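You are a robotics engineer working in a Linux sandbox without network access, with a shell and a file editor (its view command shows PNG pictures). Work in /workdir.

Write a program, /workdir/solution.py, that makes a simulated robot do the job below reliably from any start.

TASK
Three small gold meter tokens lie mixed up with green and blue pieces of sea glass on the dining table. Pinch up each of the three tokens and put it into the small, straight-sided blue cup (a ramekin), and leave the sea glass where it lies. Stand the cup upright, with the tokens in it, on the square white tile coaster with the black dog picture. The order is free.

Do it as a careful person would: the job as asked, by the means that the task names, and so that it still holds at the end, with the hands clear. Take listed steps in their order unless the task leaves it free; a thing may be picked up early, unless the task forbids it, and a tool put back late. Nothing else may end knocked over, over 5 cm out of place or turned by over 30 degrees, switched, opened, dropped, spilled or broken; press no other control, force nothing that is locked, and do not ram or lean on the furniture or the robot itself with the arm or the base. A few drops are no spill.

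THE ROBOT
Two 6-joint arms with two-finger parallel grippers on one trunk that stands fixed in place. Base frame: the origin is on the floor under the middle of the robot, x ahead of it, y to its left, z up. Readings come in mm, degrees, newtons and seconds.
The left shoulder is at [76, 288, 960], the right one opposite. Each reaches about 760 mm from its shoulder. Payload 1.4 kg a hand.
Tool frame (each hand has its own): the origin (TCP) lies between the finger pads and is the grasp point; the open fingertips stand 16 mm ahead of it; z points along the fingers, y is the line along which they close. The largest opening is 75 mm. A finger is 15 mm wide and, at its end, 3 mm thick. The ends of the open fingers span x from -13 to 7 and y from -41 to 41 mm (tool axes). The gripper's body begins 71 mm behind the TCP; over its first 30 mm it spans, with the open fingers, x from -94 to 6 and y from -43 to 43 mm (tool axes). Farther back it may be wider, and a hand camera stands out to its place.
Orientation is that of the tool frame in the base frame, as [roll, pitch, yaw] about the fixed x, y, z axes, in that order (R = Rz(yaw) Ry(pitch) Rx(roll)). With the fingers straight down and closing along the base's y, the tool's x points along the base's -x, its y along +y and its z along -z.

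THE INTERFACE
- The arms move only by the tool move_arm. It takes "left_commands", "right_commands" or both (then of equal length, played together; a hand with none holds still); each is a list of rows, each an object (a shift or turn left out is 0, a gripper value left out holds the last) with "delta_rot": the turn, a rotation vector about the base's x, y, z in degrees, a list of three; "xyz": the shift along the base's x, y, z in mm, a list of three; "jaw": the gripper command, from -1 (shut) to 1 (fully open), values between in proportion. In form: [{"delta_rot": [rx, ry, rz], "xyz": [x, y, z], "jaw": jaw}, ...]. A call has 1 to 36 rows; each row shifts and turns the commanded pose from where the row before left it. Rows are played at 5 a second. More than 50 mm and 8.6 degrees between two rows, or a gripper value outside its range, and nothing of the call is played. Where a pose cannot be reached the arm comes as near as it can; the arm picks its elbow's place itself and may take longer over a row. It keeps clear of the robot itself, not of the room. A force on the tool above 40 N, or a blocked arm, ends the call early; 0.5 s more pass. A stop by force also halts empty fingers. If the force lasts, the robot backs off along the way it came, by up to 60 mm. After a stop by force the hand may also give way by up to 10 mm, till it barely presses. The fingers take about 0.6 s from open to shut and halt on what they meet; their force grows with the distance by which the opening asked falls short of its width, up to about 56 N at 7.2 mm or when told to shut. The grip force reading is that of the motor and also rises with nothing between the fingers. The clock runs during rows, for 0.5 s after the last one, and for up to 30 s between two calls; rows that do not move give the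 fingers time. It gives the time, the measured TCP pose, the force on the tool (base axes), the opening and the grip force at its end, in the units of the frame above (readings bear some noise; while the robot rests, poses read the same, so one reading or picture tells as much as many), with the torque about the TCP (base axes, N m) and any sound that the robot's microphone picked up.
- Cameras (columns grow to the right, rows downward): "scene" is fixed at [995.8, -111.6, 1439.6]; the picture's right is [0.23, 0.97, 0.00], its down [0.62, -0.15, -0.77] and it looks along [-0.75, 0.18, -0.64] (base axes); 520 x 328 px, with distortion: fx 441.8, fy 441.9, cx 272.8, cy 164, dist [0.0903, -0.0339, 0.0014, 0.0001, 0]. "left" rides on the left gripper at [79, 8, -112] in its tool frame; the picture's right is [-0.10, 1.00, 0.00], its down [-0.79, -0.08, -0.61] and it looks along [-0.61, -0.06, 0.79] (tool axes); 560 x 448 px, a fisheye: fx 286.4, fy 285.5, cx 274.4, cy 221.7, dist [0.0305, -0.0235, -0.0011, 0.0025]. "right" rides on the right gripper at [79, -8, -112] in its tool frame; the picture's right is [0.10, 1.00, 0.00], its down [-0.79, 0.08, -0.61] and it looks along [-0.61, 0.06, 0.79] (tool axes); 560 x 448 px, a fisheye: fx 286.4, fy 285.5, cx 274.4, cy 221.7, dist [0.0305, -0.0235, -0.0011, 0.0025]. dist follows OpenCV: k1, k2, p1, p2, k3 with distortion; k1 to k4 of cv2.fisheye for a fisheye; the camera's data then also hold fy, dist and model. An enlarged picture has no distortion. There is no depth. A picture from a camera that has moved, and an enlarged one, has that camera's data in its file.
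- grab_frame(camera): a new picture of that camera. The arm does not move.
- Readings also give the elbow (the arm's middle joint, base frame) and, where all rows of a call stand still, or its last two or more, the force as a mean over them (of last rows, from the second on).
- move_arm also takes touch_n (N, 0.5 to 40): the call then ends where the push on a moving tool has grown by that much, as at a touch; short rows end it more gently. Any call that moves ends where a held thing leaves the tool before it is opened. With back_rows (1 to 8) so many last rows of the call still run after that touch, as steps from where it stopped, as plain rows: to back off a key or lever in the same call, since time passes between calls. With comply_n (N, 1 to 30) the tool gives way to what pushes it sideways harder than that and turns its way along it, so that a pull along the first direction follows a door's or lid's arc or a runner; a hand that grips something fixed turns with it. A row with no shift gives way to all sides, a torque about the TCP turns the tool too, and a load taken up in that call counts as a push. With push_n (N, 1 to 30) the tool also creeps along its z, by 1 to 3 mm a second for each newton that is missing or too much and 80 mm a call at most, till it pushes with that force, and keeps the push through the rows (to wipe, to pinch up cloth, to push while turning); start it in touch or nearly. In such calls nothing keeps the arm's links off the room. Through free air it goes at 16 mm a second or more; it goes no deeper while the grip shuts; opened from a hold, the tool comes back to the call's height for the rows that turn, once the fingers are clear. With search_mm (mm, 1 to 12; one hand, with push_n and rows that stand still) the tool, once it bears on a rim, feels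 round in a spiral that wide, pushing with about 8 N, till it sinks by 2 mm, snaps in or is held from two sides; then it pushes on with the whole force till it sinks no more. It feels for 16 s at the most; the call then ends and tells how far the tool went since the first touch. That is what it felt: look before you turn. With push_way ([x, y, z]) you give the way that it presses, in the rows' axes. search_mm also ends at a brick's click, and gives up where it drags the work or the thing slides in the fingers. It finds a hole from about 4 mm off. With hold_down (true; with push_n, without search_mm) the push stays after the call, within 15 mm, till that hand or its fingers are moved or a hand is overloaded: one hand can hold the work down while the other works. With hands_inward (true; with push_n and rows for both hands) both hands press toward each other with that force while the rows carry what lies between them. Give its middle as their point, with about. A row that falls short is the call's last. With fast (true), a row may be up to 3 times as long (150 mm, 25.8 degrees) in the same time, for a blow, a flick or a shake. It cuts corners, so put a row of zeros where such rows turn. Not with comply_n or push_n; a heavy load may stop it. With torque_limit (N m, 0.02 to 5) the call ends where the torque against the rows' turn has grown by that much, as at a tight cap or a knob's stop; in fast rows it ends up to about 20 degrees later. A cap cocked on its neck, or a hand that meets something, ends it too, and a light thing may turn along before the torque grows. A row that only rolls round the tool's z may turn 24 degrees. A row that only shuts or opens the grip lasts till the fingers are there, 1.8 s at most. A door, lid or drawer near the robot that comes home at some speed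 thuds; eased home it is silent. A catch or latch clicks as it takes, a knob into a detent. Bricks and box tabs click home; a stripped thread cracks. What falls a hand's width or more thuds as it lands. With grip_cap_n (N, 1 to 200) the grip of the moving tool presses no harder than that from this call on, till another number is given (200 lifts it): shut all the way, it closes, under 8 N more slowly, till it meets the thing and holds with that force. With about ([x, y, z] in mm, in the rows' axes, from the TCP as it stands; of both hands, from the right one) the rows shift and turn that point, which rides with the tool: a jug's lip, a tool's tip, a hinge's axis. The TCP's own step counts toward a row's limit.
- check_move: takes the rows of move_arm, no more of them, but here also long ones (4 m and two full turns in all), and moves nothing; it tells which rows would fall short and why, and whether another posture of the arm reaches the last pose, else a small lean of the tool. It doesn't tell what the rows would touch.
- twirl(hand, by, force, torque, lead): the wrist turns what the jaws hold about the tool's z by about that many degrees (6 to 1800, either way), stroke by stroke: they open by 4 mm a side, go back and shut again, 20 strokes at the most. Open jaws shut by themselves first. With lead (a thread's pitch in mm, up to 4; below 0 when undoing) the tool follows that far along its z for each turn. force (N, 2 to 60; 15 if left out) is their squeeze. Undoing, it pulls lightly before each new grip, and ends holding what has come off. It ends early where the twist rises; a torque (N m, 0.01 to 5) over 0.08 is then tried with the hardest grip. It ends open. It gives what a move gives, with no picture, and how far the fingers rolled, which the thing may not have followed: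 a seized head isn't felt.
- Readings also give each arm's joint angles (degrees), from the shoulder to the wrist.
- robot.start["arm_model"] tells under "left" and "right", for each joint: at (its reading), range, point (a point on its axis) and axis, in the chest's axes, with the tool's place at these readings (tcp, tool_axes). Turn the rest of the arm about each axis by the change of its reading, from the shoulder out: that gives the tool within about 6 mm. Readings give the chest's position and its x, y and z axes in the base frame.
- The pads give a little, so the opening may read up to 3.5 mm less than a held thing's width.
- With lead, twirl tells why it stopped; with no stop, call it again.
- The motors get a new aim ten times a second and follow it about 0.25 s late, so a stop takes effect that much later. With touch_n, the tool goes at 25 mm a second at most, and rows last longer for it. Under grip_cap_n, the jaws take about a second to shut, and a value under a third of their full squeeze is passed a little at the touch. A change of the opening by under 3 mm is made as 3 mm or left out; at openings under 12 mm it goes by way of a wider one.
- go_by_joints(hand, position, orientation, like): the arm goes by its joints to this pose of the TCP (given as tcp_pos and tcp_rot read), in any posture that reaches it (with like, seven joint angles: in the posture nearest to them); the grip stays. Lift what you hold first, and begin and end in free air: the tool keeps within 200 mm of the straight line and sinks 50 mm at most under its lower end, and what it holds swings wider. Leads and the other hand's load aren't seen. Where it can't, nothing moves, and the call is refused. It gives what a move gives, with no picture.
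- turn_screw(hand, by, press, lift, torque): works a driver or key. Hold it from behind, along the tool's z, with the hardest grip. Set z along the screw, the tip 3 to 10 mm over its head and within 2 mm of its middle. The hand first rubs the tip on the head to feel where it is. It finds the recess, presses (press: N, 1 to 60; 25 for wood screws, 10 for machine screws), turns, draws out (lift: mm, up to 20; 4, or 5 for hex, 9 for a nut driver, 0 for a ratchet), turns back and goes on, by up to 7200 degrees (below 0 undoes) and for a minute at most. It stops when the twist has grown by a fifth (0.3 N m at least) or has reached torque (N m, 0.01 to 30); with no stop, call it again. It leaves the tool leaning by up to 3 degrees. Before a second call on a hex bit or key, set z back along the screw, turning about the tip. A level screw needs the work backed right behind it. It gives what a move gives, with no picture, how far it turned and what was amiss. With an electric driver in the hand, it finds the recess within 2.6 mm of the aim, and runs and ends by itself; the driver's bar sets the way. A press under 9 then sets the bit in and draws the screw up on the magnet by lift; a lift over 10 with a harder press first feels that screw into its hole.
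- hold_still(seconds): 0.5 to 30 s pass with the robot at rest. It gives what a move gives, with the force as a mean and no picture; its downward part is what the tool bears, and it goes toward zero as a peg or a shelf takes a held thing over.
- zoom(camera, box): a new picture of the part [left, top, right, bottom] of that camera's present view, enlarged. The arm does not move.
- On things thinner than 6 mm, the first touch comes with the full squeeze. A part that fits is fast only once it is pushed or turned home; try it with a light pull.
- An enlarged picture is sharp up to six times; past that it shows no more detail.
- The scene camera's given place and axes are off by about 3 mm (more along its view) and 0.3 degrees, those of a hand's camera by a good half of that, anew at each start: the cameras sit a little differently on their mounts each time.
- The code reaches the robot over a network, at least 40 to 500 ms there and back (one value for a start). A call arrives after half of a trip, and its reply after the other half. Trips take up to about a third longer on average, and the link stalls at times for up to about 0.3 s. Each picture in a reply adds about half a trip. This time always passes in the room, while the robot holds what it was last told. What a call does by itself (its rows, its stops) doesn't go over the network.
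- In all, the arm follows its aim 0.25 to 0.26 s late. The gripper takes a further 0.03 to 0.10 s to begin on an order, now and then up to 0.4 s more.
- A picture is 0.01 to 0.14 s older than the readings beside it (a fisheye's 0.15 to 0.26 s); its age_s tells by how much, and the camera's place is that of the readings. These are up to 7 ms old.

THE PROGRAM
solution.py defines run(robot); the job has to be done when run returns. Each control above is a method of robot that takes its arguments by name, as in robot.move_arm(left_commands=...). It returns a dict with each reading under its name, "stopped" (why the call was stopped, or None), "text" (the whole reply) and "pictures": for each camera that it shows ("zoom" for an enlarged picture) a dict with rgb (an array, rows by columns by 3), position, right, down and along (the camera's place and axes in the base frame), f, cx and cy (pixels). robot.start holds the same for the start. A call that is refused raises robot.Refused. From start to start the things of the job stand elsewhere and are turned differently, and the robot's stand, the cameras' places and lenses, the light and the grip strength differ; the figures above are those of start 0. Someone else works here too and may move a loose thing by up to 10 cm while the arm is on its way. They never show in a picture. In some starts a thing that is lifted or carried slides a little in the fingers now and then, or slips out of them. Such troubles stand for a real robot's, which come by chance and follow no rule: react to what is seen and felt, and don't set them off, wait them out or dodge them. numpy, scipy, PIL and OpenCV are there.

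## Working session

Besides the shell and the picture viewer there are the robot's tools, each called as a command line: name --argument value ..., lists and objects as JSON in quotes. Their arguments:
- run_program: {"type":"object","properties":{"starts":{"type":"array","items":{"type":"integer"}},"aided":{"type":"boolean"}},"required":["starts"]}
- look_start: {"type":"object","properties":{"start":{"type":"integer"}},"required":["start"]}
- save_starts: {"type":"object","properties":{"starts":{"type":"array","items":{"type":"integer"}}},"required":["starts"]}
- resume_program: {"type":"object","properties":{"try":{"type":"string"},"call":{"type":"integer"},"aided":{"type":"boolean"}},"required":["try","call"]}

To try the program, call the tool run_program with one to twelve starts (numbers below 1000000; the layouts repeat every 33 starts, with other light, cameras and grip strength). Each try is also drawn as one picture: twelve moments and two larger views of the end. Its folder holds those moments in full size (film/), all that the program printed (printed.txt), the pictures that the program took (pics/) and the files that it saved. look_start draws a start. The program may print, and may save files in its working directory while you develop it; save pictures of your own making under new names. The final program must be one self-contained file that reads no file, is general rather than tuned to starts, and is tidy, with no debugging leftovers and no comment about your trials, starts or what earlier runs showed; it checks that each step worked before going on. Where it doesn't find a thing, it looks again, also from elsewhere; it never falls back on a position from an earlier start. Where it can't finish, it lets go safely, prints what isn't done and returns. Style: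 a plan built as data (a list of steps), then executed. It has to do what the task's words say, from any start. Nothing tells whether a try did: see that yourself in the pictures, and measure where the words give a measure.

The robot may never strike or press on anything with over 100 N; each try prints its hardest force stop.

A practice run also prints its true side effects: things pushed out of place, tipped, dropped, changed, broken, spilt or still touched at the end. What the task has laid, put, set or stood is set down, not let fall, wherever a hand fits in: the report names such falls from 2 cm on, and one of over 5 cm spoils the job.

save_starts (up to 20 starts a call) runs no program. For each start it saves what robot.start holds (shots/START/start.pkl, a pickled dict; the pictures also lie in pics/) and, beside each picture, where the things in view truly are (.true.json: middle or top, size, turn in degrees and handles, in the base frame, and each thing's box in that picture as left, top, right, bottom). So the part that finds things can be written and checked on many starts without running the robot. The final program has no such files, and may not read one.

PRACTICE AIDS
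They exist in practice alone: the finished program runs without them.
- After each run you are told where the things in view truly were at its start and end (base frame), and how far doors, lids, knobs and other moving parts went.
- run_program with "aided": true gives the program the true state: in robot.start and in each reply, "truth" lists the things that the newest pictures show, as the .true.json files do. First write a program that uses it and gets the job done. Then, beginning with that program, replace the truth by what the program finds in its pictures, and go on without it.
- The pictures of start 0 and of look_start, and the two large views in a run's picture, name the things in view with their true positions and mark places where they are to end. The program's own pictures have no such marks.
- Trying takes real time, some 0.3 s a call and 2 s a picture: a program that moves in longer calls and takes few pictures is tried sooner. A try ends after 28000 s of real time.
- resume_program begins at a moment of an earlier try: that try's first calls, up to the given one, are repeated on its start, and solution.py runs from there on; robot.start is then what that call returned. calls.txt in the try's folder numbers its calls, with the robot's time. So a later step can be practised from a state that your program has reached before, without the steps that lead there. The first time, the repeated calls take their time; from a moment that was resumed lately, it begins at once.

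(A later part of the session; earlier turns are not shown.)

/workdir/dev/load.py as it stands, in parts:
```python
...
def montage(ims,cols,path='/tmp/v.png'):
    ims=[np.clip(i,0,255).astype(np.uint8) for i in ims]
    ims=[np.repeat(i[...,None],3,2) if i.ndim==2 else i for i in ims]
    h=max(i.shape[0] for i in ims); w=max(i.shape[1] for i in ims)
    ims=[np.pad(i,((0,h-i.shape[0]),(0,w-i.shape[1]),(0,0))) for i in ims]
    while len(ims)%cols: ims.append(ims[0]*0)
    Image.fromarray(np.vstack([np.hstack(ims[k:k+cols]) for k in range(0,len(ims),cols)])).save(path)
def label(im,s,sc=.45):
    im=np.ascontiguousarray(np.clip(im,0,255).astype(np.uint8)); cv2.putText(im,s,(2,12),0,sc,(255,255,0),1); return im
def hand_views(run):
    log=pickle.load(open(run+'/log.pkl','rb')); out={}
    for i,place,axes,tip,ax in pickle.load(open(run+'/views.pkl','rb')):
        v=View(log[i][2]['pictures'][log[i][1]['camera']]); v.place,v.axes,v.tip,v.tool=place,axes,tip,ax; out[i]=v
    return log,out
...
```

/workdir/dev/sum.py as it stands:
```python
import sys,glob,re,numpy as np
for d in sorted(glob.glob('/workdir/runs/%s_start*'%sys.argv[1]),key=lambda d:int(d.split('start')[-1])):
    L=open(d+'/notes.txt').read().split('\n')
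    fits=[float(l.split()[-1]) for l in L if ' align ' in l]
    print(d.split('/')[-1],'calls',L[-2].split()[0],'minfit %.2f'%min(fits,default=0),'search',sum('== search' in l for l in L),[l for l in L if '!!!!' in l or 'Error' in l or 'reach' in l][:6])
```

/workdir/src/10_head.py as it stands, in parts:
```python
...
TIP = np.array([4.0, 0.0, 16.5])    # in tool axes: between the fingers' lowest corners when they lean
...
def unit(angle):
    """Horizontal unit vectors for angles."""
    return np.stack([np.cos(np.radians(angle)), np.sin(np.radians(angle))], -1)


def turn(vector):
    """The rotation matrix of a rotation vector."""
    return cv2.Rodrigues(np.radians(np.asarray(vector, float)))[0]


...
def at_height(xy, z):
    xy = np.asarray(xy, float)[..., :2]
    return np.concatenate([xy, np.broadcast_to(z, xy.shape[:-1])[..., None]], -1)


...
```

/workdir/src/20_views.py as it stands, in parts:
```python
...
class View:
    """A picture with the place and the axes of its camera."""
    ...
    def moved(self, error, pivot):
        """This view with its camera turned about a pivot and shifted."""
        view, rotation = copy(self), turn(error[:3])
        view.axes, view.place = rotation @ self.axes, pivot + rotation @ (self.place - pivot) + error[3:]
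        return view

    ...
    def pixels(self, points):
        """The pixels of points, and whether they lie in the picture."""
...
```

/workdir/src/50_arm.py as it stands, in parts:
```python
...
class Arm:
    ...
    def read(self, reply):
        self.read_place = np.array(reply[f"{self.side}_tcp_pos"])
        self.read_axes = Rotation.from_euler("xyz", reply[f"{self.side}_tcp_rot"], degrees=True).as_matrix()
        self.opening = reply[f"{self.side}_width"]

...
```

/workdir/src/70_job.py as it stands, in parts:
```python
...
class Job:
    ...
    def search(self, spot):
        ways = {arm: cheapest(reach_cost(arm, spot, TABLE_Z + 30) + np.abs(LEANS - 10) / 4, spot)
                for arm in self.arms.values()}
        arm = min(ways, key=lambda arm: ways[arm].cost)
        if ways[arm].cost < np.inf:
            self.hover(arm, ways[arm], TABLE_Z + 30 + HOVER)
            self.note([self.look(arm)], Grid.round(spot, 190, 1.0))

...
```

run_program --starts '[100,102,103,104,105,106,107,108,109,110,112,113]'

```text
start 100: the program ran to its end; ended at 184 s after 150 calls; force stops 0; side effects: none; picture: runs/012_start100/film.png
truly, at the start (base frame, mm): meter token middle [480.0, -145.0, 751.0], turned 174.0 degrees; ramekin middle [422.0, -60.0, 771.0], turned -28.0 degrees; meter token middle [397.0, 118.0, 751.0], turned -160.0 degrees; meter token middle [540.0, 215.0, 751.0], turned -118.0 degrees; tile coaster middle [411.0, -244.0, 754.0], turned -26.0 degrees; sea glass middle [399.0, 160.0, 754.0], turned 180.0 degrees; sea glass middle [541.0, 110.0, 754.0], turned 180.0 degrees; sea glass middle [571.0, -30.0, 754.0], turned 180.0 degrees
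truly, at the end (base frame, mm): meter token middle [405.0, -245.0, 765.0], turned 155.0 degrees; ramekin middle [414.0, -243.0, 779.0], turned -52.0 degrees; meter token middle [409.0, -241.0, 768.0], turned 177.0 degrees; meter token middle [409.0, -241.0, 771.0], turned -174.0 degrees; tile coaster middle [411.0, -244.0, 754.0], turned -26.0 degrees; sea glass middle [399.0, 160.0, 754.0], turned 180.0 degrees
truly, parts that move: back charger bay slides from 0 (shut) to 0 (open) mm: -0 at the start, -0 to -0 on the way, -0 at the end; front charger bay slides from 0 (shut) to 0 (open) mm: -0 at the start, -0 to -0 on the way, -0 at the end; lighter switch slides from 0 (shut) to 10 (open) mm: 0 at the start, 0 to 0 on the way, 0 at the end; remote control battery flap turns from 0 (shut) to 125 (open) degrees: -0 at the start, -0 to -0 on the way, -0 at the end; remote control channel up button slides from 0 (shut) to 2 (open) mm: -0 at the start, -0 to -0 on the way, -0 at the end
The tokens are in the cup, which stands on the coaster.

start 102: the program ran to its end; ended at 262 s after 191 calls; force stops 0; side effects: none; picture: runs/012_start102/film.png
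truly, at the start (base frame, mm): meter token middle [371.0, 6.0, 751.0], turned -121.0 degrees; ramekin middle [478.0, -12.0, 771.0], turned -16.0 degrees; meter token middle [474.0, 160.0, 751.0], turned 119.0 degrees; meter token middle [521.0, 71.0, 751.0], turned 149.0 degrees; tile coaster middle [417.0, -173.0, 754.0], turned 61.0 degrees; sea glass middle [399.0, 160.0, 754.0], turned -180.0 degrees; sea glass middle [541.0, 111.0, 754.0], turned -180.0 degrees; sea glass middle [571.0, -30.0, 754.0], turned -180.0 degrees
truly, at the end (base frame, mm): meter token middle [412.0, -184.0, 765.0], turned -132.0 degrees; ramekin middle [417.0, -177.0, 779.0], turned -15.0 degrees; meter token middle [412.0, -172.0, 768.0], turned 111.0 degrees; meter token middle [412.0, -177.0, 771.0], turned 151.0 degrees; tile coaster middle [417.0, -173.0, 754.0], turned 61.0 degrees; sea glass middle [399.0, 160.0, 754.0], turned -180.0 degrees
truly, parts that move: back charger bay slides from 0 (shut) to 0 (open) mm: -0 at the start, -0 to -0 on the way, -0 at the end; remote control battery flap turns from 0 (shut) to 125 (open) degrees: -0 at the start, -0 to -0 on the way, -0 at the end; remote control channel down button slides from 0 (shut) to 2 (open) mm: -0 at the start, -0 to -0 on the way, -0 at the end; front charger bay slides from 0 (shut) to 0 (open) mm: -0 at the start, -0 to -0 on the way, -0 at the end; lighter switch slides from 0 (shut) to 10 (open) mm: 0 at the start, 0 to 0 on the way, 0 at the end; remote control channel up button slides from 0 (shut) to 2 (open) mm: -0 at the start, -0 to -0 on the way, -0 at the end
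Looking and planning anew: the left arm was stopped: stopped in row 1 (left hand): the held thing left the tool; the commanded pose is now the measured one.
Not done: 1 token(s) are not on the table and were not seen to go into the cup

start 103: the program ran to its end; ended at 234 s after 180 calls; force stops 0; side effects: none; picture: runs/012_start103/film.png
truly, at the start (base frame, mm): meter token middle [319.0, 46.0, 751.0], turned 129.0 degrees; ramekin middle [416.0, -54.0, 771.0], turned -170.0 degrees; meter token middle [317.0, -43.0, 751.0], turned 151.0 degrees; meter token middle [541.0, 118.0, 751.0], turned -61.0 degrees; tile coaster middle [384.0, -179.0, 754.0], turned -107.0 degrees; sea glass middle [349.0, 110.0, 754.0], turned 180.0 degrees; sea glass middle [491.0, 60.0, 754.0], turned 180.0 degrees; sea glass middle [521.0, -80.0, 754.0], turned 180.0 degrees; candle lid middle [700.0, -200.0, 852.0], turned 180.0 degrees
truly, at the end (base frame, mm): ramekin middle [382.0, -183.0, 779.0], turned -179.0 degrees; meter token middle [371.0, -189.0, 768.0], turned 170.0 degrees; meter token middle [379.0, -172.0, 770.0], turned -92.0 degrees; tile coaster middle [384.0, -179.0, 754.0], turned -107.0 degrees; sea glass middle [349.0, 110.0, 754.0], turned 180.0 degrees; remote control battery flap middle [602.0, 450.0, 768.0], turned to -0.0 degrees (shut 0.0, open 125.0)
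truly, parts that move: remote control battery flap turns from 0 (shut) to 125 (open) degrees: -0 at the start, -0 to -0 on the way, -0 at the end; back charger bay slides from 0 (shut) to 0 (open) mm: -0 at the start, -0 to -0 on the way, -0 at the end; front charger bay slides from 0 (shut) to 0 (open) mm: -0 at the start, -0 to -0 on the way, -0 at the end; lighter switch slides from 0 (shut) to 10 (open) mm: 0 at the start, 0 to 0 on the way, 0 at the end; remote control channel up button slides from 0 (shut) to 2 (open) mm: -0 at the start, -0 to -0 on the way, -0 at the end
The tokens are in the cup, which stands on the coaster.

start 104: the program ran to its end; ended at 214 s after 169 calls; force stops 0; side effects: none; picture: runs/012_start104/film.png
truly, at the start (base frame, mm): meter token middle [409.0, -125.0, 751.0], turned -76.0 degrees; ramekin middle [466.0, -12.0, 771.0], turned 81.0 degrees; meter token middle [362.0, -51.0, 751.0], turned -122.0 degrees; meter token middle [372.0, 202.0, 751.0], turned 139.0 degrees; tile coaster middle [412.0, -275.0, 754.0], turned -3.0 degrees; sea glass middle [399.0, 160.0, 754.0], turned 180.0 degrees; sea glass middle [541.0, 110.0, 754.0], turned 180.0 degrees; sea glass middle [571.0, -30.0, 754.0], turned 180.0 degrees
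truly, at the end (base frame, mm): meter token middle [409.0, -272.0, 765.0], turned -85.0 degrees; ramekin middle [414.0, -272.0, 779.0], turned 62.0 degrees; meter token middle [408.0, -275.0, 768.0], turned -112.0 degrees; meter token middle [409.0, -269.0, 771.0], turned 109.0 degrees; tile coaster middle [412.0, -275.0, 754.0], turned -3.0 degrees; sea glass middle [399.0, 160.0, 754.0], turned 180.0 degrees
truly, parts that move: back charger bay slides from 0 (shut) to 0 (open) mm: -0 at the start, -0 to -0 on the way, -0 at the end; front charger bay slides from 0 (shut) to 0 (open) mm: -0 at the start, -0 to -0 on the way, -0 at the end; remote control battery flap turns from 0 (shut) to 125 (open) degrees: -0 at the start, -0 to -0 on the way, -0 at the end; lighter switch slides from 0 (shut) to 10 (open) mm: 0 at the start, 0 to 0 on the way, 0 at the end
The tokens are in the cup, which stands on the coaster.

start 105: the program ran to its end; ended at 250 s after 198 calls; force stops 0; side effects: none; picture: runs/012_start105/film.png
truly, at the start (base frame, mm): meter token middle [458.0, -184.0, 751.0], turned 49.0 degrees; ramekin middle [468.0, -37.0, 771.0], turned -43.0 degrees; meter token middle [423.0, -136.0, 751.0], turned 37.0 degrees; meter token middle [577.0, 155.0, 751.0], turned -16.0 degrees; tile coaster middle [443.0, -288.0, 754.0], turned 178.0 degrees; sea glass middle [449.0, 110.0, 754.0], turned 180.0 degrees; sea glass middle [591.0, 60.0, 754.0], turned 180.0 degrees; sea glass middle [621.0, -80.0, 754.0], turned 180.0 degrees
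truly, at the end (base frame, mm): meter token middle [434.0, -288.0, 768.0], turned 40.0 degrees; ramekin middle [440.0, -288.0, 779.0], turned -67.0 degrees; meter token middle [431.0, -289.0, 765.0], turned 14.0 degrees; meter token middle [441.0, -287.0, 771.0], turned -56.0 degrees; tile coaster middle [443.0, -288.0, 754.0], turned 178.0 degrees; sea glass middle [449.0, 110.0, 754.0], turned 180.0 degrees
truly, parts that move: back charger bay slides from 0 (shut) to 0 (open) mm: -0 at the start, -0 to -0 on the way, -0 at the end; front charger bay slides from 0 (shut) to 0 (open) mm: -0 at the start, -0 to -0 on the way, -0 at the end; remote control battery flap turns from 0 (shut) to 125 (open) degrees: -0 at the start, -0 to -0 on the way, -0 at the end; battery tester test button slides from 0 (shut) to 2 (open) mm: -0 at the start, -0 to -0 on the way, -0 at the end; lighter switch slides from 0 (shut) to 10 (open) mm: 0 at the start, 0 to 0 on the way, 0 at the end; remote control channel up button slides from 0 (shut) to 2 (open) mm: -0 at the start, -0 to -0 on the way, -0 at the end
The tokens are in the cup, which stands on the coaster.

start 106: the program ran to its end; ended at 290 s after 237 calls; force stops 0; side effects: none; picture: runs/012_start106/film.png
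truly, at the start (base frame, mm): meter token middle [422.0, -117.0, 751.0], turned -10.0 degrees; ramekin middle [475.0, -29.0, 771.0], turned -140.0 degrees; meter token middle [372.0, 44.0, 751.0], turned -74.0 degrees; meter token middle [539.0, 112.0, 751.0], turned -35.0 degrees; tile coaster middle [462.0, -202.0, 754.0], turned -172.0 degrees; sea glass middle [399.0, 210.0, 754.0], turned 180.0 degrees; sea glass middle [541.0, 160.0, 754.0], turned 180.0 degrees; sea glass middle [571.0, 20.0, 754.0], turned 180.0 degrees
truly, at the end (base frame, mm): meter token middle [450.0, -200.0, 768.0], turned 12.0 degrees; ramekin middle [461.0, -199.0, 779.0], turned -148.0 degrees; meter token middle [457.0, -196.0, 771.0], turned -49.0 degrees; tile coaster middle [462.0, -202.0, 754.0], turned -172.0 degrees; sea glass middle [399.0, 210.0, 754.0], turned 180.0 degrees
truly, parts that move: back charger bay slides from 0 (shut) to 0 (open) mm: -0 at the start, -0 to -0 on the way, -0 at the end; front charger bay slides from 0 (shut) to 0 (open) mm: -0 at the start, -0 to -0 on the way, -0 at the end; lighter switch slides from 0 (shut) to 10 (open) mm: 0 at the start, 0 to 0 on the way, 0 at the end
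Looking and planning anew: the right arm was stopped: stopped in row 3 (right hand): the held thing left the tool; the commanded pose is now the measured one.
Looking and planning anew: no token shows under the hand.
The tokens are in the cup, which stands on the coaster.

start 107: the program ran to its end; ended at 298 s after 204 calls; force stops 0; side effects: none; picture: runs/012_start107/film.png
truly, at the start (base frame, mm): meter token middle [385.0, -154.0, 751.0], turned -83.0 degrees; ramekin middle [463.0, 1.0, 771.0], turned -98.0 degrees; meter token middle [469.0, 141.0, 751.0], turned 135.0 degrees; meter token middle [438.0, 102.0, 751.0], turned -106.0 degrees; tile coaster middle [465.0, -132.0, 754.0], turned 175.0 degrees; sea glass middle [399.0, 160.0, 754.0], turned 180.0 degrees; sea glass middle [541.0, 110.0, 754.0], turned 180.0 degrees; sea glass middle [571.0, -30.0, 754.0], turned 180.0 degrees
truly, at the end (base frame, mm): meter token middle [459.0, -149.0, 769.0], turned -36.0 degrees; ramekin middle [462.0, -137.0, 779.0], turned -97.0 degrees; meter token middle [454.0, -128.0, 768.0], turned 122.0 degrees; tile coaster middle [465.0, -132.0, 754.0], turned 175.0 degrees; sea glass middle [399.0, 160.0, 754.0], turned 180.0 degrees
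truly, parts that move: back charger bay slides from 0 (shut) to 0 (open) mm: -0 at the start, -0 to -0 on the way, -0 at the end; front charger bay slides from 0 (shut) to 0 (open) mm: -0 at the start, -0 to -0 on the way, -0 at the end; lighter switch slides from 0 (shut) to 10 (open) mm: 0 at the start, 0 to 0 on the way, 0 at the end; remote control battery flap turns from 0 (shut) to 125 (open) degrees: -0 at the start, -0 to -0 on the way, -0 at the end
The tokens are in the cup, which stands on the coaster.

start 108: the program ran to its end; ended at 221 s after 170 calls; force stops 0; side effects: none; picture: runs/012_start108/film.png
truly, at the start (base frame, mm): meter token middle [330.0, 14.0, 751.0], turned 77.0 degrees; ramekin middle [421.0, -85.0, 771.0], turned -21.0 degrees; meter token middle [333.0, 69.0, 751.0], turned -180.0 degrees; meter token middle [466.0, 165.0, 751.0], turned -75.0 degrees; tile coaster middle [373.0, -267.0, 754.0], turned 133.0 degrees; sea glass middle [349.0, 160.0, 754.0], turned 180.0 degrees; sea glass middle [491.0, 110.0, 754.0], turned 180.0 degrees; sea glass middle [521.0, -30.0, 754.0], turned 180.0 degrees
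truly, at the end (base frame, mm): meter token middle [357.0, -262.0, 765.0], turned 43.0 degrees; ramekin middle [369.0, -259.0, 779.0], turned -46.0 degrees; meter token middle [361.0, -262.0, 768.0], turned 135.0 degrees; meter token middle [376.0, -272.0, 769.0], turned -120.0 degrees; tile coaster middle [373.0, -267.0, 754.0], turned 133.0 degrees; sea glass middle [349.0, 160.0, 754.0], turned 180.0 degrees
truly, parts that move: back charger bay slides from 0 (shut) to 0 (open) mm: -0 at the start, -0 to -0 on the way, -0 at the end; front charger bay slides from 0 (shut) to 0 (open) mm: -0 at the start, -0 to -0 on the way, -0 at the end; lighter switch slides from 0 (shut) to 10 (open) mm: 0 at the start, 0 to 0 on the way, 0 at the end; remote control battery flap turns from 0 (shut) to 125 (open) degrees: -0 at the start, -0 to -0 on the way, -0 at the end; remote control channel up button slides from 0 (shut) to 2 (open) mm: -0 at the start, -0 to -0 on the way, -0 at the end
The tokens are in the cup, which stands on the coaster.

start 109: the program ran to its end; ended at 208 s after 165 calls; force stops 0; side effects: none; picture: runs/012_start109/film.png
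truly, at the start (base frame, mm): meter token middle [399.0, -27.0, 751.0], turned 42.0 degrees; ramekin middle [488.0, -59.0, 771.0], turned -19.0 degrees; meter token middle [382.0, 32.0, 751.0], turned -90.0 degrees; meter token middle [449.0, 36.0, 751.0], turned -123.0 degrees; tile coaster middle [422.0, -203.0, 754.0], turned 8.0 degrees; sea glass middle [399.0, 110.0, 754.0], turned 180.0 degrees; sea glass middle [571.0, -80.0, 754.0], turned 180.0 degrees; sea glass middle [541.0, 60.0, 754.0], turned 180.0 degrees; candle lid middle [750.0, -200.0, 852.0], turned 180.0 degrees; jar candle middle [750.0, -200.0, 800.0], turned 180.0 degrees
truly, at the end (base frame, mm): meter token middle [409.0, -211.0, 765.0], turned 34.0 degrees; ramekin middle [419.0, -203.0, 779.0], turned -26.0 degrees; meter token middle [419.0, -205.0, 768.0], turned -118.0 degrees; meter token middle [412.0, -210.0, 771.0], turned -129.0 degrees; tile coaster middle [422.0, -203.0, 754.0], turned 8.0 degrees; sea glass middle [399.0, 110.0, 754.0], turned 180.0 degrees
truly, parts that move: front charger bay slides from 0 (shut) to 0 (open) mm: -0 at the start, -0 to -0 on the way, -0 at the end
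The tokens are in the cup, which stands on the coaster.

start 110: the program ran to its end; ended at 343 s after 295 calls; force stops 0; side effects: none; picture: runs/012_start110/film.png
truly, at the start (base frame, mm): meter token middle [506.0, 14.0, 751.0], turned 89.0 degrees; ramekin middle [559.0, 88.0, 771.0], turned -85.0 degrees; meter token middle [558.0, 159.0, 751.0], turned 34.0 degrees; meter token middle [540.0, 211.0, 751.0], turned -77.0 degrees; tile coaster middle [536.0, -207.0, 754.0], turned 45.0 degrees; sea glass middle [499.0, 160.0, 754.0], turned -180.0 degrees
truly, at the end (base frame, mm): meter token middle [547.0, -210.0, 768.0], turned 108.0 degrees; ramekin middle [542.0, -211.0, 779.0], turned -94.0 degrees; meter token middle [546.0, -211.0, 771.0], turned 29.0 degrees; meter token middle [550.0, -217.0, 765.0], turned -108.0 degrees; tile coaster middle [536.0, -207.0, 754.0], turned 45.0 degrees; sea glass middle [499.0, 160.0, 754.0], turned -180.0 degrees
truly, parts that move: remote control battery flap turns from 0 (shut) to 125 (open) degrees: -0 at the start, -0 to -0 on the way, -0 at the end; remote control channel up button slides from 0 (shut) to 2 (open) mm: -0 at the start, -0 to -0 on the way, -0 at the end; remote control channel down button slides from 0 (shut) to 2 (open) mm: -0 at the start, -0 to -0 on the way, -0 at the end; remote control power button slides from 0 (shut) to 2 (open) mm: -0 at the start, -0 to -0 on the way, -0 at the end; lighter switch slides from 0 (shut) to 10 (open) mm: 0 at the start, 0 to 0 on the way, 0 at the end; back charger bay slides from 0 (shut) to 0 (open) mm: -0 at the start, -0 to -0 on the way, -0 at the end; front charger bay slides from 0 (shut) to 0 (open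) mm: -0 at the start, -0 to -0 on the way, -0 at the end
Looking and planning anew: the token is not in the fingers.
The tokens are in the cup, which stands on the coaster.

start 112: the program ran to its end; ended at 187 s after 151 calls; force stops 0; side effects: none; picture: runs/012_start112/film.png
truly, at the start (base frame, mm): meter token middle [415.0, 0.0, 751.0], turned -79.0 degrees; ramekin middle [518.0, -125.0, 771.0], turned 70.0 degrees; meter token middle [424.0, 56.0, 751.0], turned -118.0 degrees; meter token middle [435.0, -48.0, 751.0], turned 38.0 degrees; tile coaster middle [489.0, -293.0, 754.0], turned -43.0 degrees; sea glass middle [449.0, 110.0, 754.0], turned 180.0 degrees; sea glass middle [621.0, -80.0, 754.0], turned 180.0 degrees
truly, at the end (base frame, mm): meter token middle [480.0, -300.0, 768.0], turned -100.0 degrees; ramekin middle [489.0, -298.0, 779.0], turned 51.0 degrees; meter token middle [483.0, -300.0, 771.0], turned -158.0 degrees; meter token middle [479.0, -301.0, 765.0], turned 7.0 degrees; tile coaster middle [489.0, -293.0, 754.0], turned -43.0 degrees; sea glass middle [449.0, 110.0, 754.0], turned 180.0 degrees
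truly, parts that move: back charger bay slides from 0 (shut) to 0 (open) mm: -0 at the start, -0 to -0 on the way, -0 at the end; front charger bay slides from 0 (shut) to 0 (open) mm: -0 at the start, -0 to -0 on the way, -0 at the end
The tokens are in the cup, which stands on the coaster.

start 113: the program ran to its end; ended at 202 s after 169 calls; force stops 0; side effects: none; picture: runs/012_start113/film.png
truly, at the start (base frame, mm): meter token middle [422.0, -18.0, 751.0], turned 14.0 degrees; ramekin middle [515.0, 1.0, 771.0], turned 1.0 degrees; meter token middle [510.0, 195.0, 751.0], turned -1.0 degrees; meter token middle [503.0, 159.0, 751.0], turned -175.0 degrees; tile coaster middle [497.0, -211.0, 754.0], turned -52.0 degrees; sea glass middle [449.0, 160.0, 754.0], turned 180.0 degrees; sea glass middle [591.0, 110.0, 754.0], turned 180.0 degrees; sea glass middle [621.0, -30.0, 754.0], turned 180.0 degrees
truly, at the end (base frame, mm): meter token middle [497.0, -213.0, 765.0], turned 29.0 degrees; ramekin middle [494.0, -214.0, 779.0], turned 6.0 degrees; meter token middle [497.0, -216.0, 771.0], turned -19.0 degrees; meter token middle [494.0, -215.0, 768.0], turned -154.0 degrees; tile coaster middle [497.0, -211.0, 754.0], turned -52.0 degrees; sea glass middle [449.0, 160.0, 754.0], turned 180.0 degrees
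truly, parts that move: back charger bay slides from 0 (shut) to 0 (open) mm: -0 at the start, -0 to -0 on the way, -0 at the end; front charger bay slides from 0 (shut) to 0 (open) mm: -0 at the start, -0 to -0 on the way, -0 at the end; remote control battery flap turns from 0 (shut) to 125 (open) degrees: -0 at the start, -0 to -0 on the way, -0 at the end; lighter switch slides from 0 (shut) to 10 (open) mm: 0 at the start, 0 to 0 on the way, 0 at the end; remote control channel up button slides from 0 (shut) to 2 (open) mm: -0 at the start, -0 to -0 on the way, -0 at the end
The tokens are in the cup, which stands on the coaster.
```

```bash
cd /workdir
cp solution.py dev/good_012.py; python dev/sum.py 012 | cut -c1-150; python dev/pin.py 012_start110 012_start106 012_start107 012_start105
```

```text
012_start100 calls 150 minfit 0.40 search 0 []
012_start102 calls 191 minfit 0.31 search 11 ['117 !!!! the left arm was stopped: stopped in row 1 (left hand): the held thing left the tool; the comm
012_start103 calls 180 minfit 0.18 search 0 []
012_start104 calls 169 minfit 0.33 search 0 []
012_start105 calls 198 minfit 0.30 search 0 []
012_start106 calls 237 minfit 0.17 search 1 ['25 !!!! the right arm was stopped: stopped in row 3 (right hand): the held thing left the tool; the comm
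012_start107 calls 204 minfit 0.29 search 0 []
012_start108 calls 170 minfit 0.23 search 0 []
012_start109 calls 165 minfit 0.30 search 0 []
012_start110 calls 295 minfit 0.27 search 0 ['174 !!!! the token is not in the fingers']
012_start112 calls 151 minfit 0.23 search 0 []
012_start113 calls 169 minfit 0.32 search 0 []
105  13 r y25 l10.0 n5 z 2.2 land(-0.5 -0.1) lag( 3.3 -0.1) dith( 0.3 -0.4) tip-tok(-3.0 -2.2) SHUT( 0.7 -0.3) w23.4 ok
105  48 r y15 l10.0 n4 z 2.6 land(-2.0 -0.6) lag(-1.2 -0.6) dith( 0.5 -0.2) tip-tok(-3.6 -2.6)
105  62 r y15 l10.0 n5 z 2.6 land( 0.3  0.6) lag( 3.3 -1.0) dith( 0.1  0.1) tip-tok(-0.1  0.3) SHUT( 0.4 -0.6) w22.7 ok
105 104 l y-15 l25.0 n3 z 4.6 land( 1.5  0.4) lag( 1.6 -0.6) dith(-0.1  0.2) tip-tok( 3.6 -1.3)
105 116 l y-15 l25.0 n6 z 0.1 land( 0.3  0.2) lag( 2.6 -1.5) dith( 0.2 -0.0) tip-tok(-4.6 -1.0)
105 132 l y-15 l25.0 n5 z 0.5 land(-0.8  0.4) lag( 1.9 -1.7) dith( 0.3  0.3) tip-tok(-0.4  0.5) SHUT( 3.0 -0.1) w22.7 ok
106  13 r y25 l15.0 n5 z 0.9 land(-0.8  1.3) lag( 2.6 -0.0) dith( 0.3 -1.6) tip-tok(-0.7  2.1) SHUT( 0.5  0.6) w22.8 25 !!!! the right arm was stopped: stopped in row 
106  43 r y45 l15.0 n6 z 1.2 land( 1.2  0.2) lag( 2.1  1.7) dith(-0.3  0.8) tip-tok( 2.1  1.8)
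106  59 r y45 l15.0 n5 z 1.6 land(-1.2 -0.2) lag( 1.6  2.2) dith( 0.3  0.7) tip-tok(-2.5  1.7) SHUT( 0.3 -0.4) w22.8 ok
106 115 r y-5 l15.0 n5 z 0.4 land( 0.5  0.1) lag( 0.9  1.2) dith(-0.1 -0.3) tip-tok( 0.1  1.5) SHUT( 0.4  0.0) w23.1 ok
106 155 l y-25 l20.0 n6 z-0.2 land(-0.4 -0.5) lag( 3.4  0.4) dith( 0.2 -1.0) tip-tok(-6.7 -1.0)
106 171 l y-25 l20.0 n6 z 0.0 land(-0.4  0.3) lag( 2.6  2.3) dith( 0.2 -0.1) tip-tok(-0.2 -0.1) SHUT( 1.4 -0.4) w23.4 ok
107  14 l y-35 l15.0 n6 z-1.4 land(-0.1  0.4) lag( 2.9 -1.5) dith(-0.2 -0.5) tip-tok(-3.9  1.0)
107  30 l y-35 l15.0 n6 z-1.5 land(-0.0  0.2) lag( 2.7  0.1) dith( 0.1 -1.2) tip-tok(-1.1  0.3) SHUT( 0.5  0.2) w22.6 ok
107  66 l y-25 l15.0 n6 z-1.5 land(-0.2  0.0) lag( 2.1 -1.0) dith( 0.2  0.2) tip-tok(-3.1  0.4)
107  82 l y-25 l15.0 n6 z-1.5 land( 0.8  0.2) lag( 3.2 -0.0) dith( 0.1 -0.0) tip-tok( 0.1  0.7) SHUT( 0.8  0.2) w23.8 ok
107 120 r y-5 l15.0 n7 z-5.0 land( 0.7  0.1) lag( 3.1  1.9) dith( 0.6  0.6) tip-tok(-3.2  1.2)
107 137 r y-5 l15.0 n7 z-5.2 land(-1.9 -0.5) lag( 0.5  1.5) dith( 0.8  0.9) tip-tok(-1.7  1.2) SHUT( 1.0  0.1) w22.6 ok
110  15 l y-15 l15.0 n5 z 4.4 land( 5.4 -0.7) lag( 3.0  0.2) dith( 0.1  0.5) tip-tok( 8.4 -0.9)
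110  30 l y-15 l15.0 n5 z 4.6 land(-1.3  0.6) lag( 1.5 -1.0) dith( 0.4 -0.1) tip-tok(-1.3  0.5) SHUT( 0.5  0.4) w23.0 ok
110  69 l y-35 l20.0 n4 z 4.5 land(-0.5 -1.6) lag( 2.4  0.9) dith( 0.3  0.2) tip-tok( 1.5  0.6) SHUT( 0.5  0.3) w23.8 ok
110 106 l y-85 l30.0 n4 z 4.6 land( 0.8  0.4) lag(-1.9  3.3) dith( 0.2 -0.2) tip-tok(-2.8 -0.9)
110 121 l y-85 l30.0 n4 z 4.7 land( 0.7  1.4) lag(-2.1  2.6) dith( 0.1 -1.6) tip-tok(14.3 -2.2)
110 135 l y-85 l30.0 n5 z 4.2 land( 1.1  2.2) lag(-1.3  2.1) dith(-0.3 -1.2) tip-tok(-2.5  4.8)
110 152 l y-85 l30.0 n4 z 4.5 land(-0.1 -0.2) lag(-0.1  1.9) dith(-0.1 -1.3) tip-tok(-3.4 -0.0)
110 166 l y-85 l30.0 n5 z 4.1 land( 0.3 -0.3) lag(-2.3  1.2) dith( 0.2 -0.1) tip-tok(-2.1 -0.9) SHUT( 2.6  1.5) w0.0 174 !!!! the token is not in the fingers
110 195 l y-5 l20.0 n4 z 4.9 land( 0.1 -0.3) lag( 2.7  1.4) dith( 2.1 -0.0) tip-tok( 5.5 -0.2)
110 211 l y-5 l20.0 n5 z 4.9 land( 4.9 -0.9) lag( 2.9  1.9) dith( 0.4  0.8) tip-tok( 4.8  0.1)
110 227 l y-5 l20.0 n4 z 4.7 land( 0.4  0.0) lag( 2.5  1.7) dith( 0.3  0.2) tip-tok( 1.1 -0.3) SHUT( 0.6 -0.0) w23.5 ok
```

```bash
cd /workdir; awk '$1>=19 && $1<=112' runs/012_start106/notes.txt | grep '==\|!!!!\|find_tok\|find_cup\|align\|^2[0-6] ' | cut -c1-125; echo; awk '$1>=106 && $1<=120' runs/012_start102/notes.txt | cut -c1-125
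```

```text
20    find_token_rim [424.8, -121.6, 750.9]
20    find_fingertips [423.3, -120.0, 750.9]
21     tip [425.0, -121.3, 750.9] y25 l15.3 r0.0 lag [3.4, 0.7, 12.2] F [0.0, 0.0, 7.0] w 22.80 21.50 
21  > rise 810.00
22     tip [425.1, -121.3, 751.8] y25 l15.3 r0.0 lag [3.5, 0.7, 1.1] F [0.0, -0.0, -0.0] w 22.80 21.70 
23     tip [419.7, -123.8, 755.8] y25 l14.1 r-0.1 lag [-1.5, -1.7, -6.9] F [1.0, 2.0, -2.0] w 22.80 21.20 
24     tip [423.7, -122.0, 767.1] y25 l14.7 r0.1 lag [-2.6, -2.4, -7.6] F [0.0, -0.0, -3.0] w 22.80 21.30 
25     tip [425.1, -120.1, 780.1] y25 l15.5 r0.2 lag [-2.6, -1.3, -6.6] F [0.0, -0.0, 0.0] w 0.00 8.90 stopped in row 3 (righ
25 !!!! the right arm was stopped: stopped in row 3 (right hand): the held thing left the tool; the commanded pose is now the
25 == let_go
26     tip [425.1, -120.2, 780.1] y25 l15.5 r0.2 lag [0.0, -0.1, 0.0] F [-0.0, 0.0, 0.0] w 31.10 0.00 
26  > rise 818.00
30 == survey
36    find_cup [479.0, -33.0, 750.0]
36    find_tokens ([427.0, -116.0] [375.0, 41.0] [543.0, 109.0])
36 == pinch_token right [375.0, 41.0, 750.0]
38   align [-2.4, -1.4, 2.4, 6.0, -9.6, -0.5] 0.38
38    find_cup [477.0, -33.0, 750.0]
38    find_tokens ([372.0, 40.0])
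43   align [-2.9, -0.9, 3.8, 3.4, -10.2, -0.3] 0.17
43   align [-2.6, -0.4, 4.0, 4.7, -10.6, -0.2] 0.17
43   align [-2.6, -0.9, 4.0, 4.5, -10.5, -0.7] 0.17
43   align [-2.5, -0.5, 4.3, 4.6, -10.7, -0.4] 0.17
43   align [-2.8, -0.6, 3.9, 4.3, -10.3, -0.1] 0.17
43   align [-2.9, -0.6, 4.3, 4.2, -10.3, -0.2] 0.17
43   align [-2.8, -0.9, 3.9, 4.2, -10.3, -0.4] 0.17
43   align [-2.4, -0.3, 4.1, 5.1, -10.7, -0.3] 0.17
43    find_token_rim [373.2, 40.2, 750.0]
51    find_token_rim [370.8, 39.7, 751.2]
66    find_token_rim [371.9, 38.8, 751.6]
74 == lay_token_in_cup right None
76   align [-2.4, -1.0, 2.6, 4.1, -7.7, -0.3] 0.48
76    find_cup [477.0, -33.0, 750.0]
87   align [-2.3, -0.8, 2.5, 4.6, -8.1, -1.2] 0.48
87    find_cup [478.0, -33.0, 750.0]
87 == pinch_token right [427.0, -116.0, 750.0]
89   align [-1.9, -1.1, 2.5, 3.7, -7.8, -0.3] 0.40
89    find_cup [477.0, -33.0, 750.0]
89    find_tokens ([423.0, -117.0])
95   align [-1.2, -1.5, 2.0, 24.6, -8.2, -2.2] 0.30
95    find_token_rim None
95 !!!! no token shows under the hand
95 == let_go
100 == survey
106    find_cup [479.0, -33.0, 750.0]
106    find_tokens ([543.0, 109.0])
106 == search [488.8, -82.0, 750.0]
108   align [-2.2, -0.5, 2.4, 5.0, -9.9, 0.2] 0.48
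108    find_cup [477.8, -33.0, 750.0]
108    find_tokens ([423.8, -116.0])
108 == pinch_token right [423.8, -116.0, 750.0]
110   align [-2.3, 0.0, 2.9, 2.8, -8.3, -0.1] 0.35
110    find_cup [477.8, -32.0, 750.0]
110    find_tokens ([424.8, -118.0])

106     tip [525.5, 75.2, 750.8] y-25 l20.4 r0.4 lag [5.2, -1.9, 14.2] F [-4.0, 3.0, 5.0] w 23.00 21.20 
106  > rise 810.00
107     tip [525.5, 75.4, 751.6] y-25 l20.4 r0.4 lag [5.2, -1.7, 3.0] F [-2.0, 2.0, 0.0] w 23.00 21.40 
108     tip [518.7, 78.2, 752.6] y-25 l18.7 r0.2 lag [-1.1, 1.1, -7.9] F [6.0, -4.0, -2.0] w 23.00 21.10 
109     tip [524.4, 75.3, 765.1] y-25 l20.1 r0.2 lag [-2.1, 1.2, -7.5] F [3.0, -2.0, -1.0] w 23.00 21.10 
110     tip [525.5, 74.1, 774.2] y-25 l20.2 r0.3 lag [-2.0, 0.1, -10.4] F [4.0, -1.0, -2.0] w 23.00 21.30 
111     tip [525.9, 73.9, 786.0] y-25 l20.6 r0.3 lag [-1.7, -1.2, -10.5] F [4.0, -2.0, -3.0] w 23.00 20.80 
112     tip [524.9, 75.7, 797.4] y-25 l20.4 r0.3 lag [-2.3, -0.7, -11.2] F [-1.0, -0.0, -2.0] w 23.00 21.30 
113     tip [526.5, 75.1, 809.1] y-25 l20.4 r0.3 lag [-1.3, -0.8, -11.5] F [-0.0, -1.0, -3.0] w 23.00 21.80 
113 == lay_token_in_cup left None
113  > carry [477.7, -5.7, 810.0] y-35 l20.0 r0.0
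114     tip [479.1, -5.4, 817.5] y-35 l20.5 r0.0 lag [-0.0, -0.4, -4.0] F [4.0, -3.0, -1.0] w 23.00 21.40 
115   align [2.8, 0.2, -0.7, 3.0, 8.6, -3.2] 0.34
115    find_cup [480.0, -9.0, 750.0]
115  > settle [476.7, -6.7, 810.0] y-35 l20.0 r0.0
116     tip [478.8, -7.4, 817.1] y-35 l21.1 r-0.1 lag [1.9, -1.0, 3.0] F [-6.0, 5.0, 0.0] w 22.80 21.20 
117     tip [480.0, -7.0, 815.9] y-35 l20.9 r-0.0 lag [4.9, -1.1, 8.9] F [0.0, 0.0, -1.0] w 0.00 7.70 stopped in row 1 (left 
117 !!!! the left arm was stopped: stopped in row 1 (left hand): the held thing left the tool; the commanded pose is now the 
117 == let_go
118     tip [479.3, -7.6, 816.0] y-35 l20.9 r-0.0 lag [-0.7, -0.6, 0.1] F [1.0, -1.0, -0.0] w 30.90 0.10 
118  > rise 818.00
118 == survey
118  > travel [230.0, 400.0, 985.0] y-0 l10.0 r0.0
119     tip [228.8, 400.3, 984.3] y0 l9.6 r0.0 lag [-1.0, 0.3, -0.7] F [0.0, -1.0, -2.0] w 30.90 0.00 
```

```bash
cd /workdir; cat > dev/t17.py <<'EOF'
# fingertip zooms with the fits drawn
exec(open('/workdir/dev/load.py').read())
import sys,re
run=sys.argv[1]; log,H=hand_views(run); L=open(run+'/notes.txt').read().split('\n'); ims=[]
P=lambda l:np.array(eval(re.search(r'\[.*?\]',l).group()))
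err=None
for n,l in enumerate(L):
    if ' align ' in l: err=P(l)
    if 'find_fingertips' in l:
        i=int(l.split()[0])
        if len(sys.argv)>2 and not int(sys.argv[2])<=i<=int(sys.argv[3]): continue
        side=log[i][1]['camera']; o=log[i-1][2]
        v=View(log[i][2]['pictures']['zoom']).moved(err,np.array(o[side+'_tcp_pos']))
        im=np.ascontiguousarray(np.clip(v.rgb,0,255).astype(np.uint8)); tok=P(L[n-1]); tip=P(l)
        ax=turn(err[:3])@Rotation.from_euler('xyz',o[side+'_tcp_rot'],degrees=True).as_matrix()
        for p in v.pixels(tok+at_height(12.3*unit(np.arange(0,360,20)),2.5))[0]: cv2.circle(im,tuple(int(x) for x in p),2,(255,0,0),-1)
        for m in(1,-1):
            c=np.array([(-22, 0, 0), (-8, 0, 16.5), (4.5, 0, 16.5), (4.5, 2, 16.5), (5, 6.3, -10)])+[0,o[side+'_width']/2,0]
            cv2.polylines(im,[v.pixels(tip+(c*[1,m,1]-TIP)@ax.T)[0].astype(np.int32)],False,(0,255,0),1)
        ims.append(label(cv2.resize(im,(400,400)),str(i)))
montage(ims,3)
EOF
python dev/t17.py runs/012_start110 100 220
```

```text
(no output)
```

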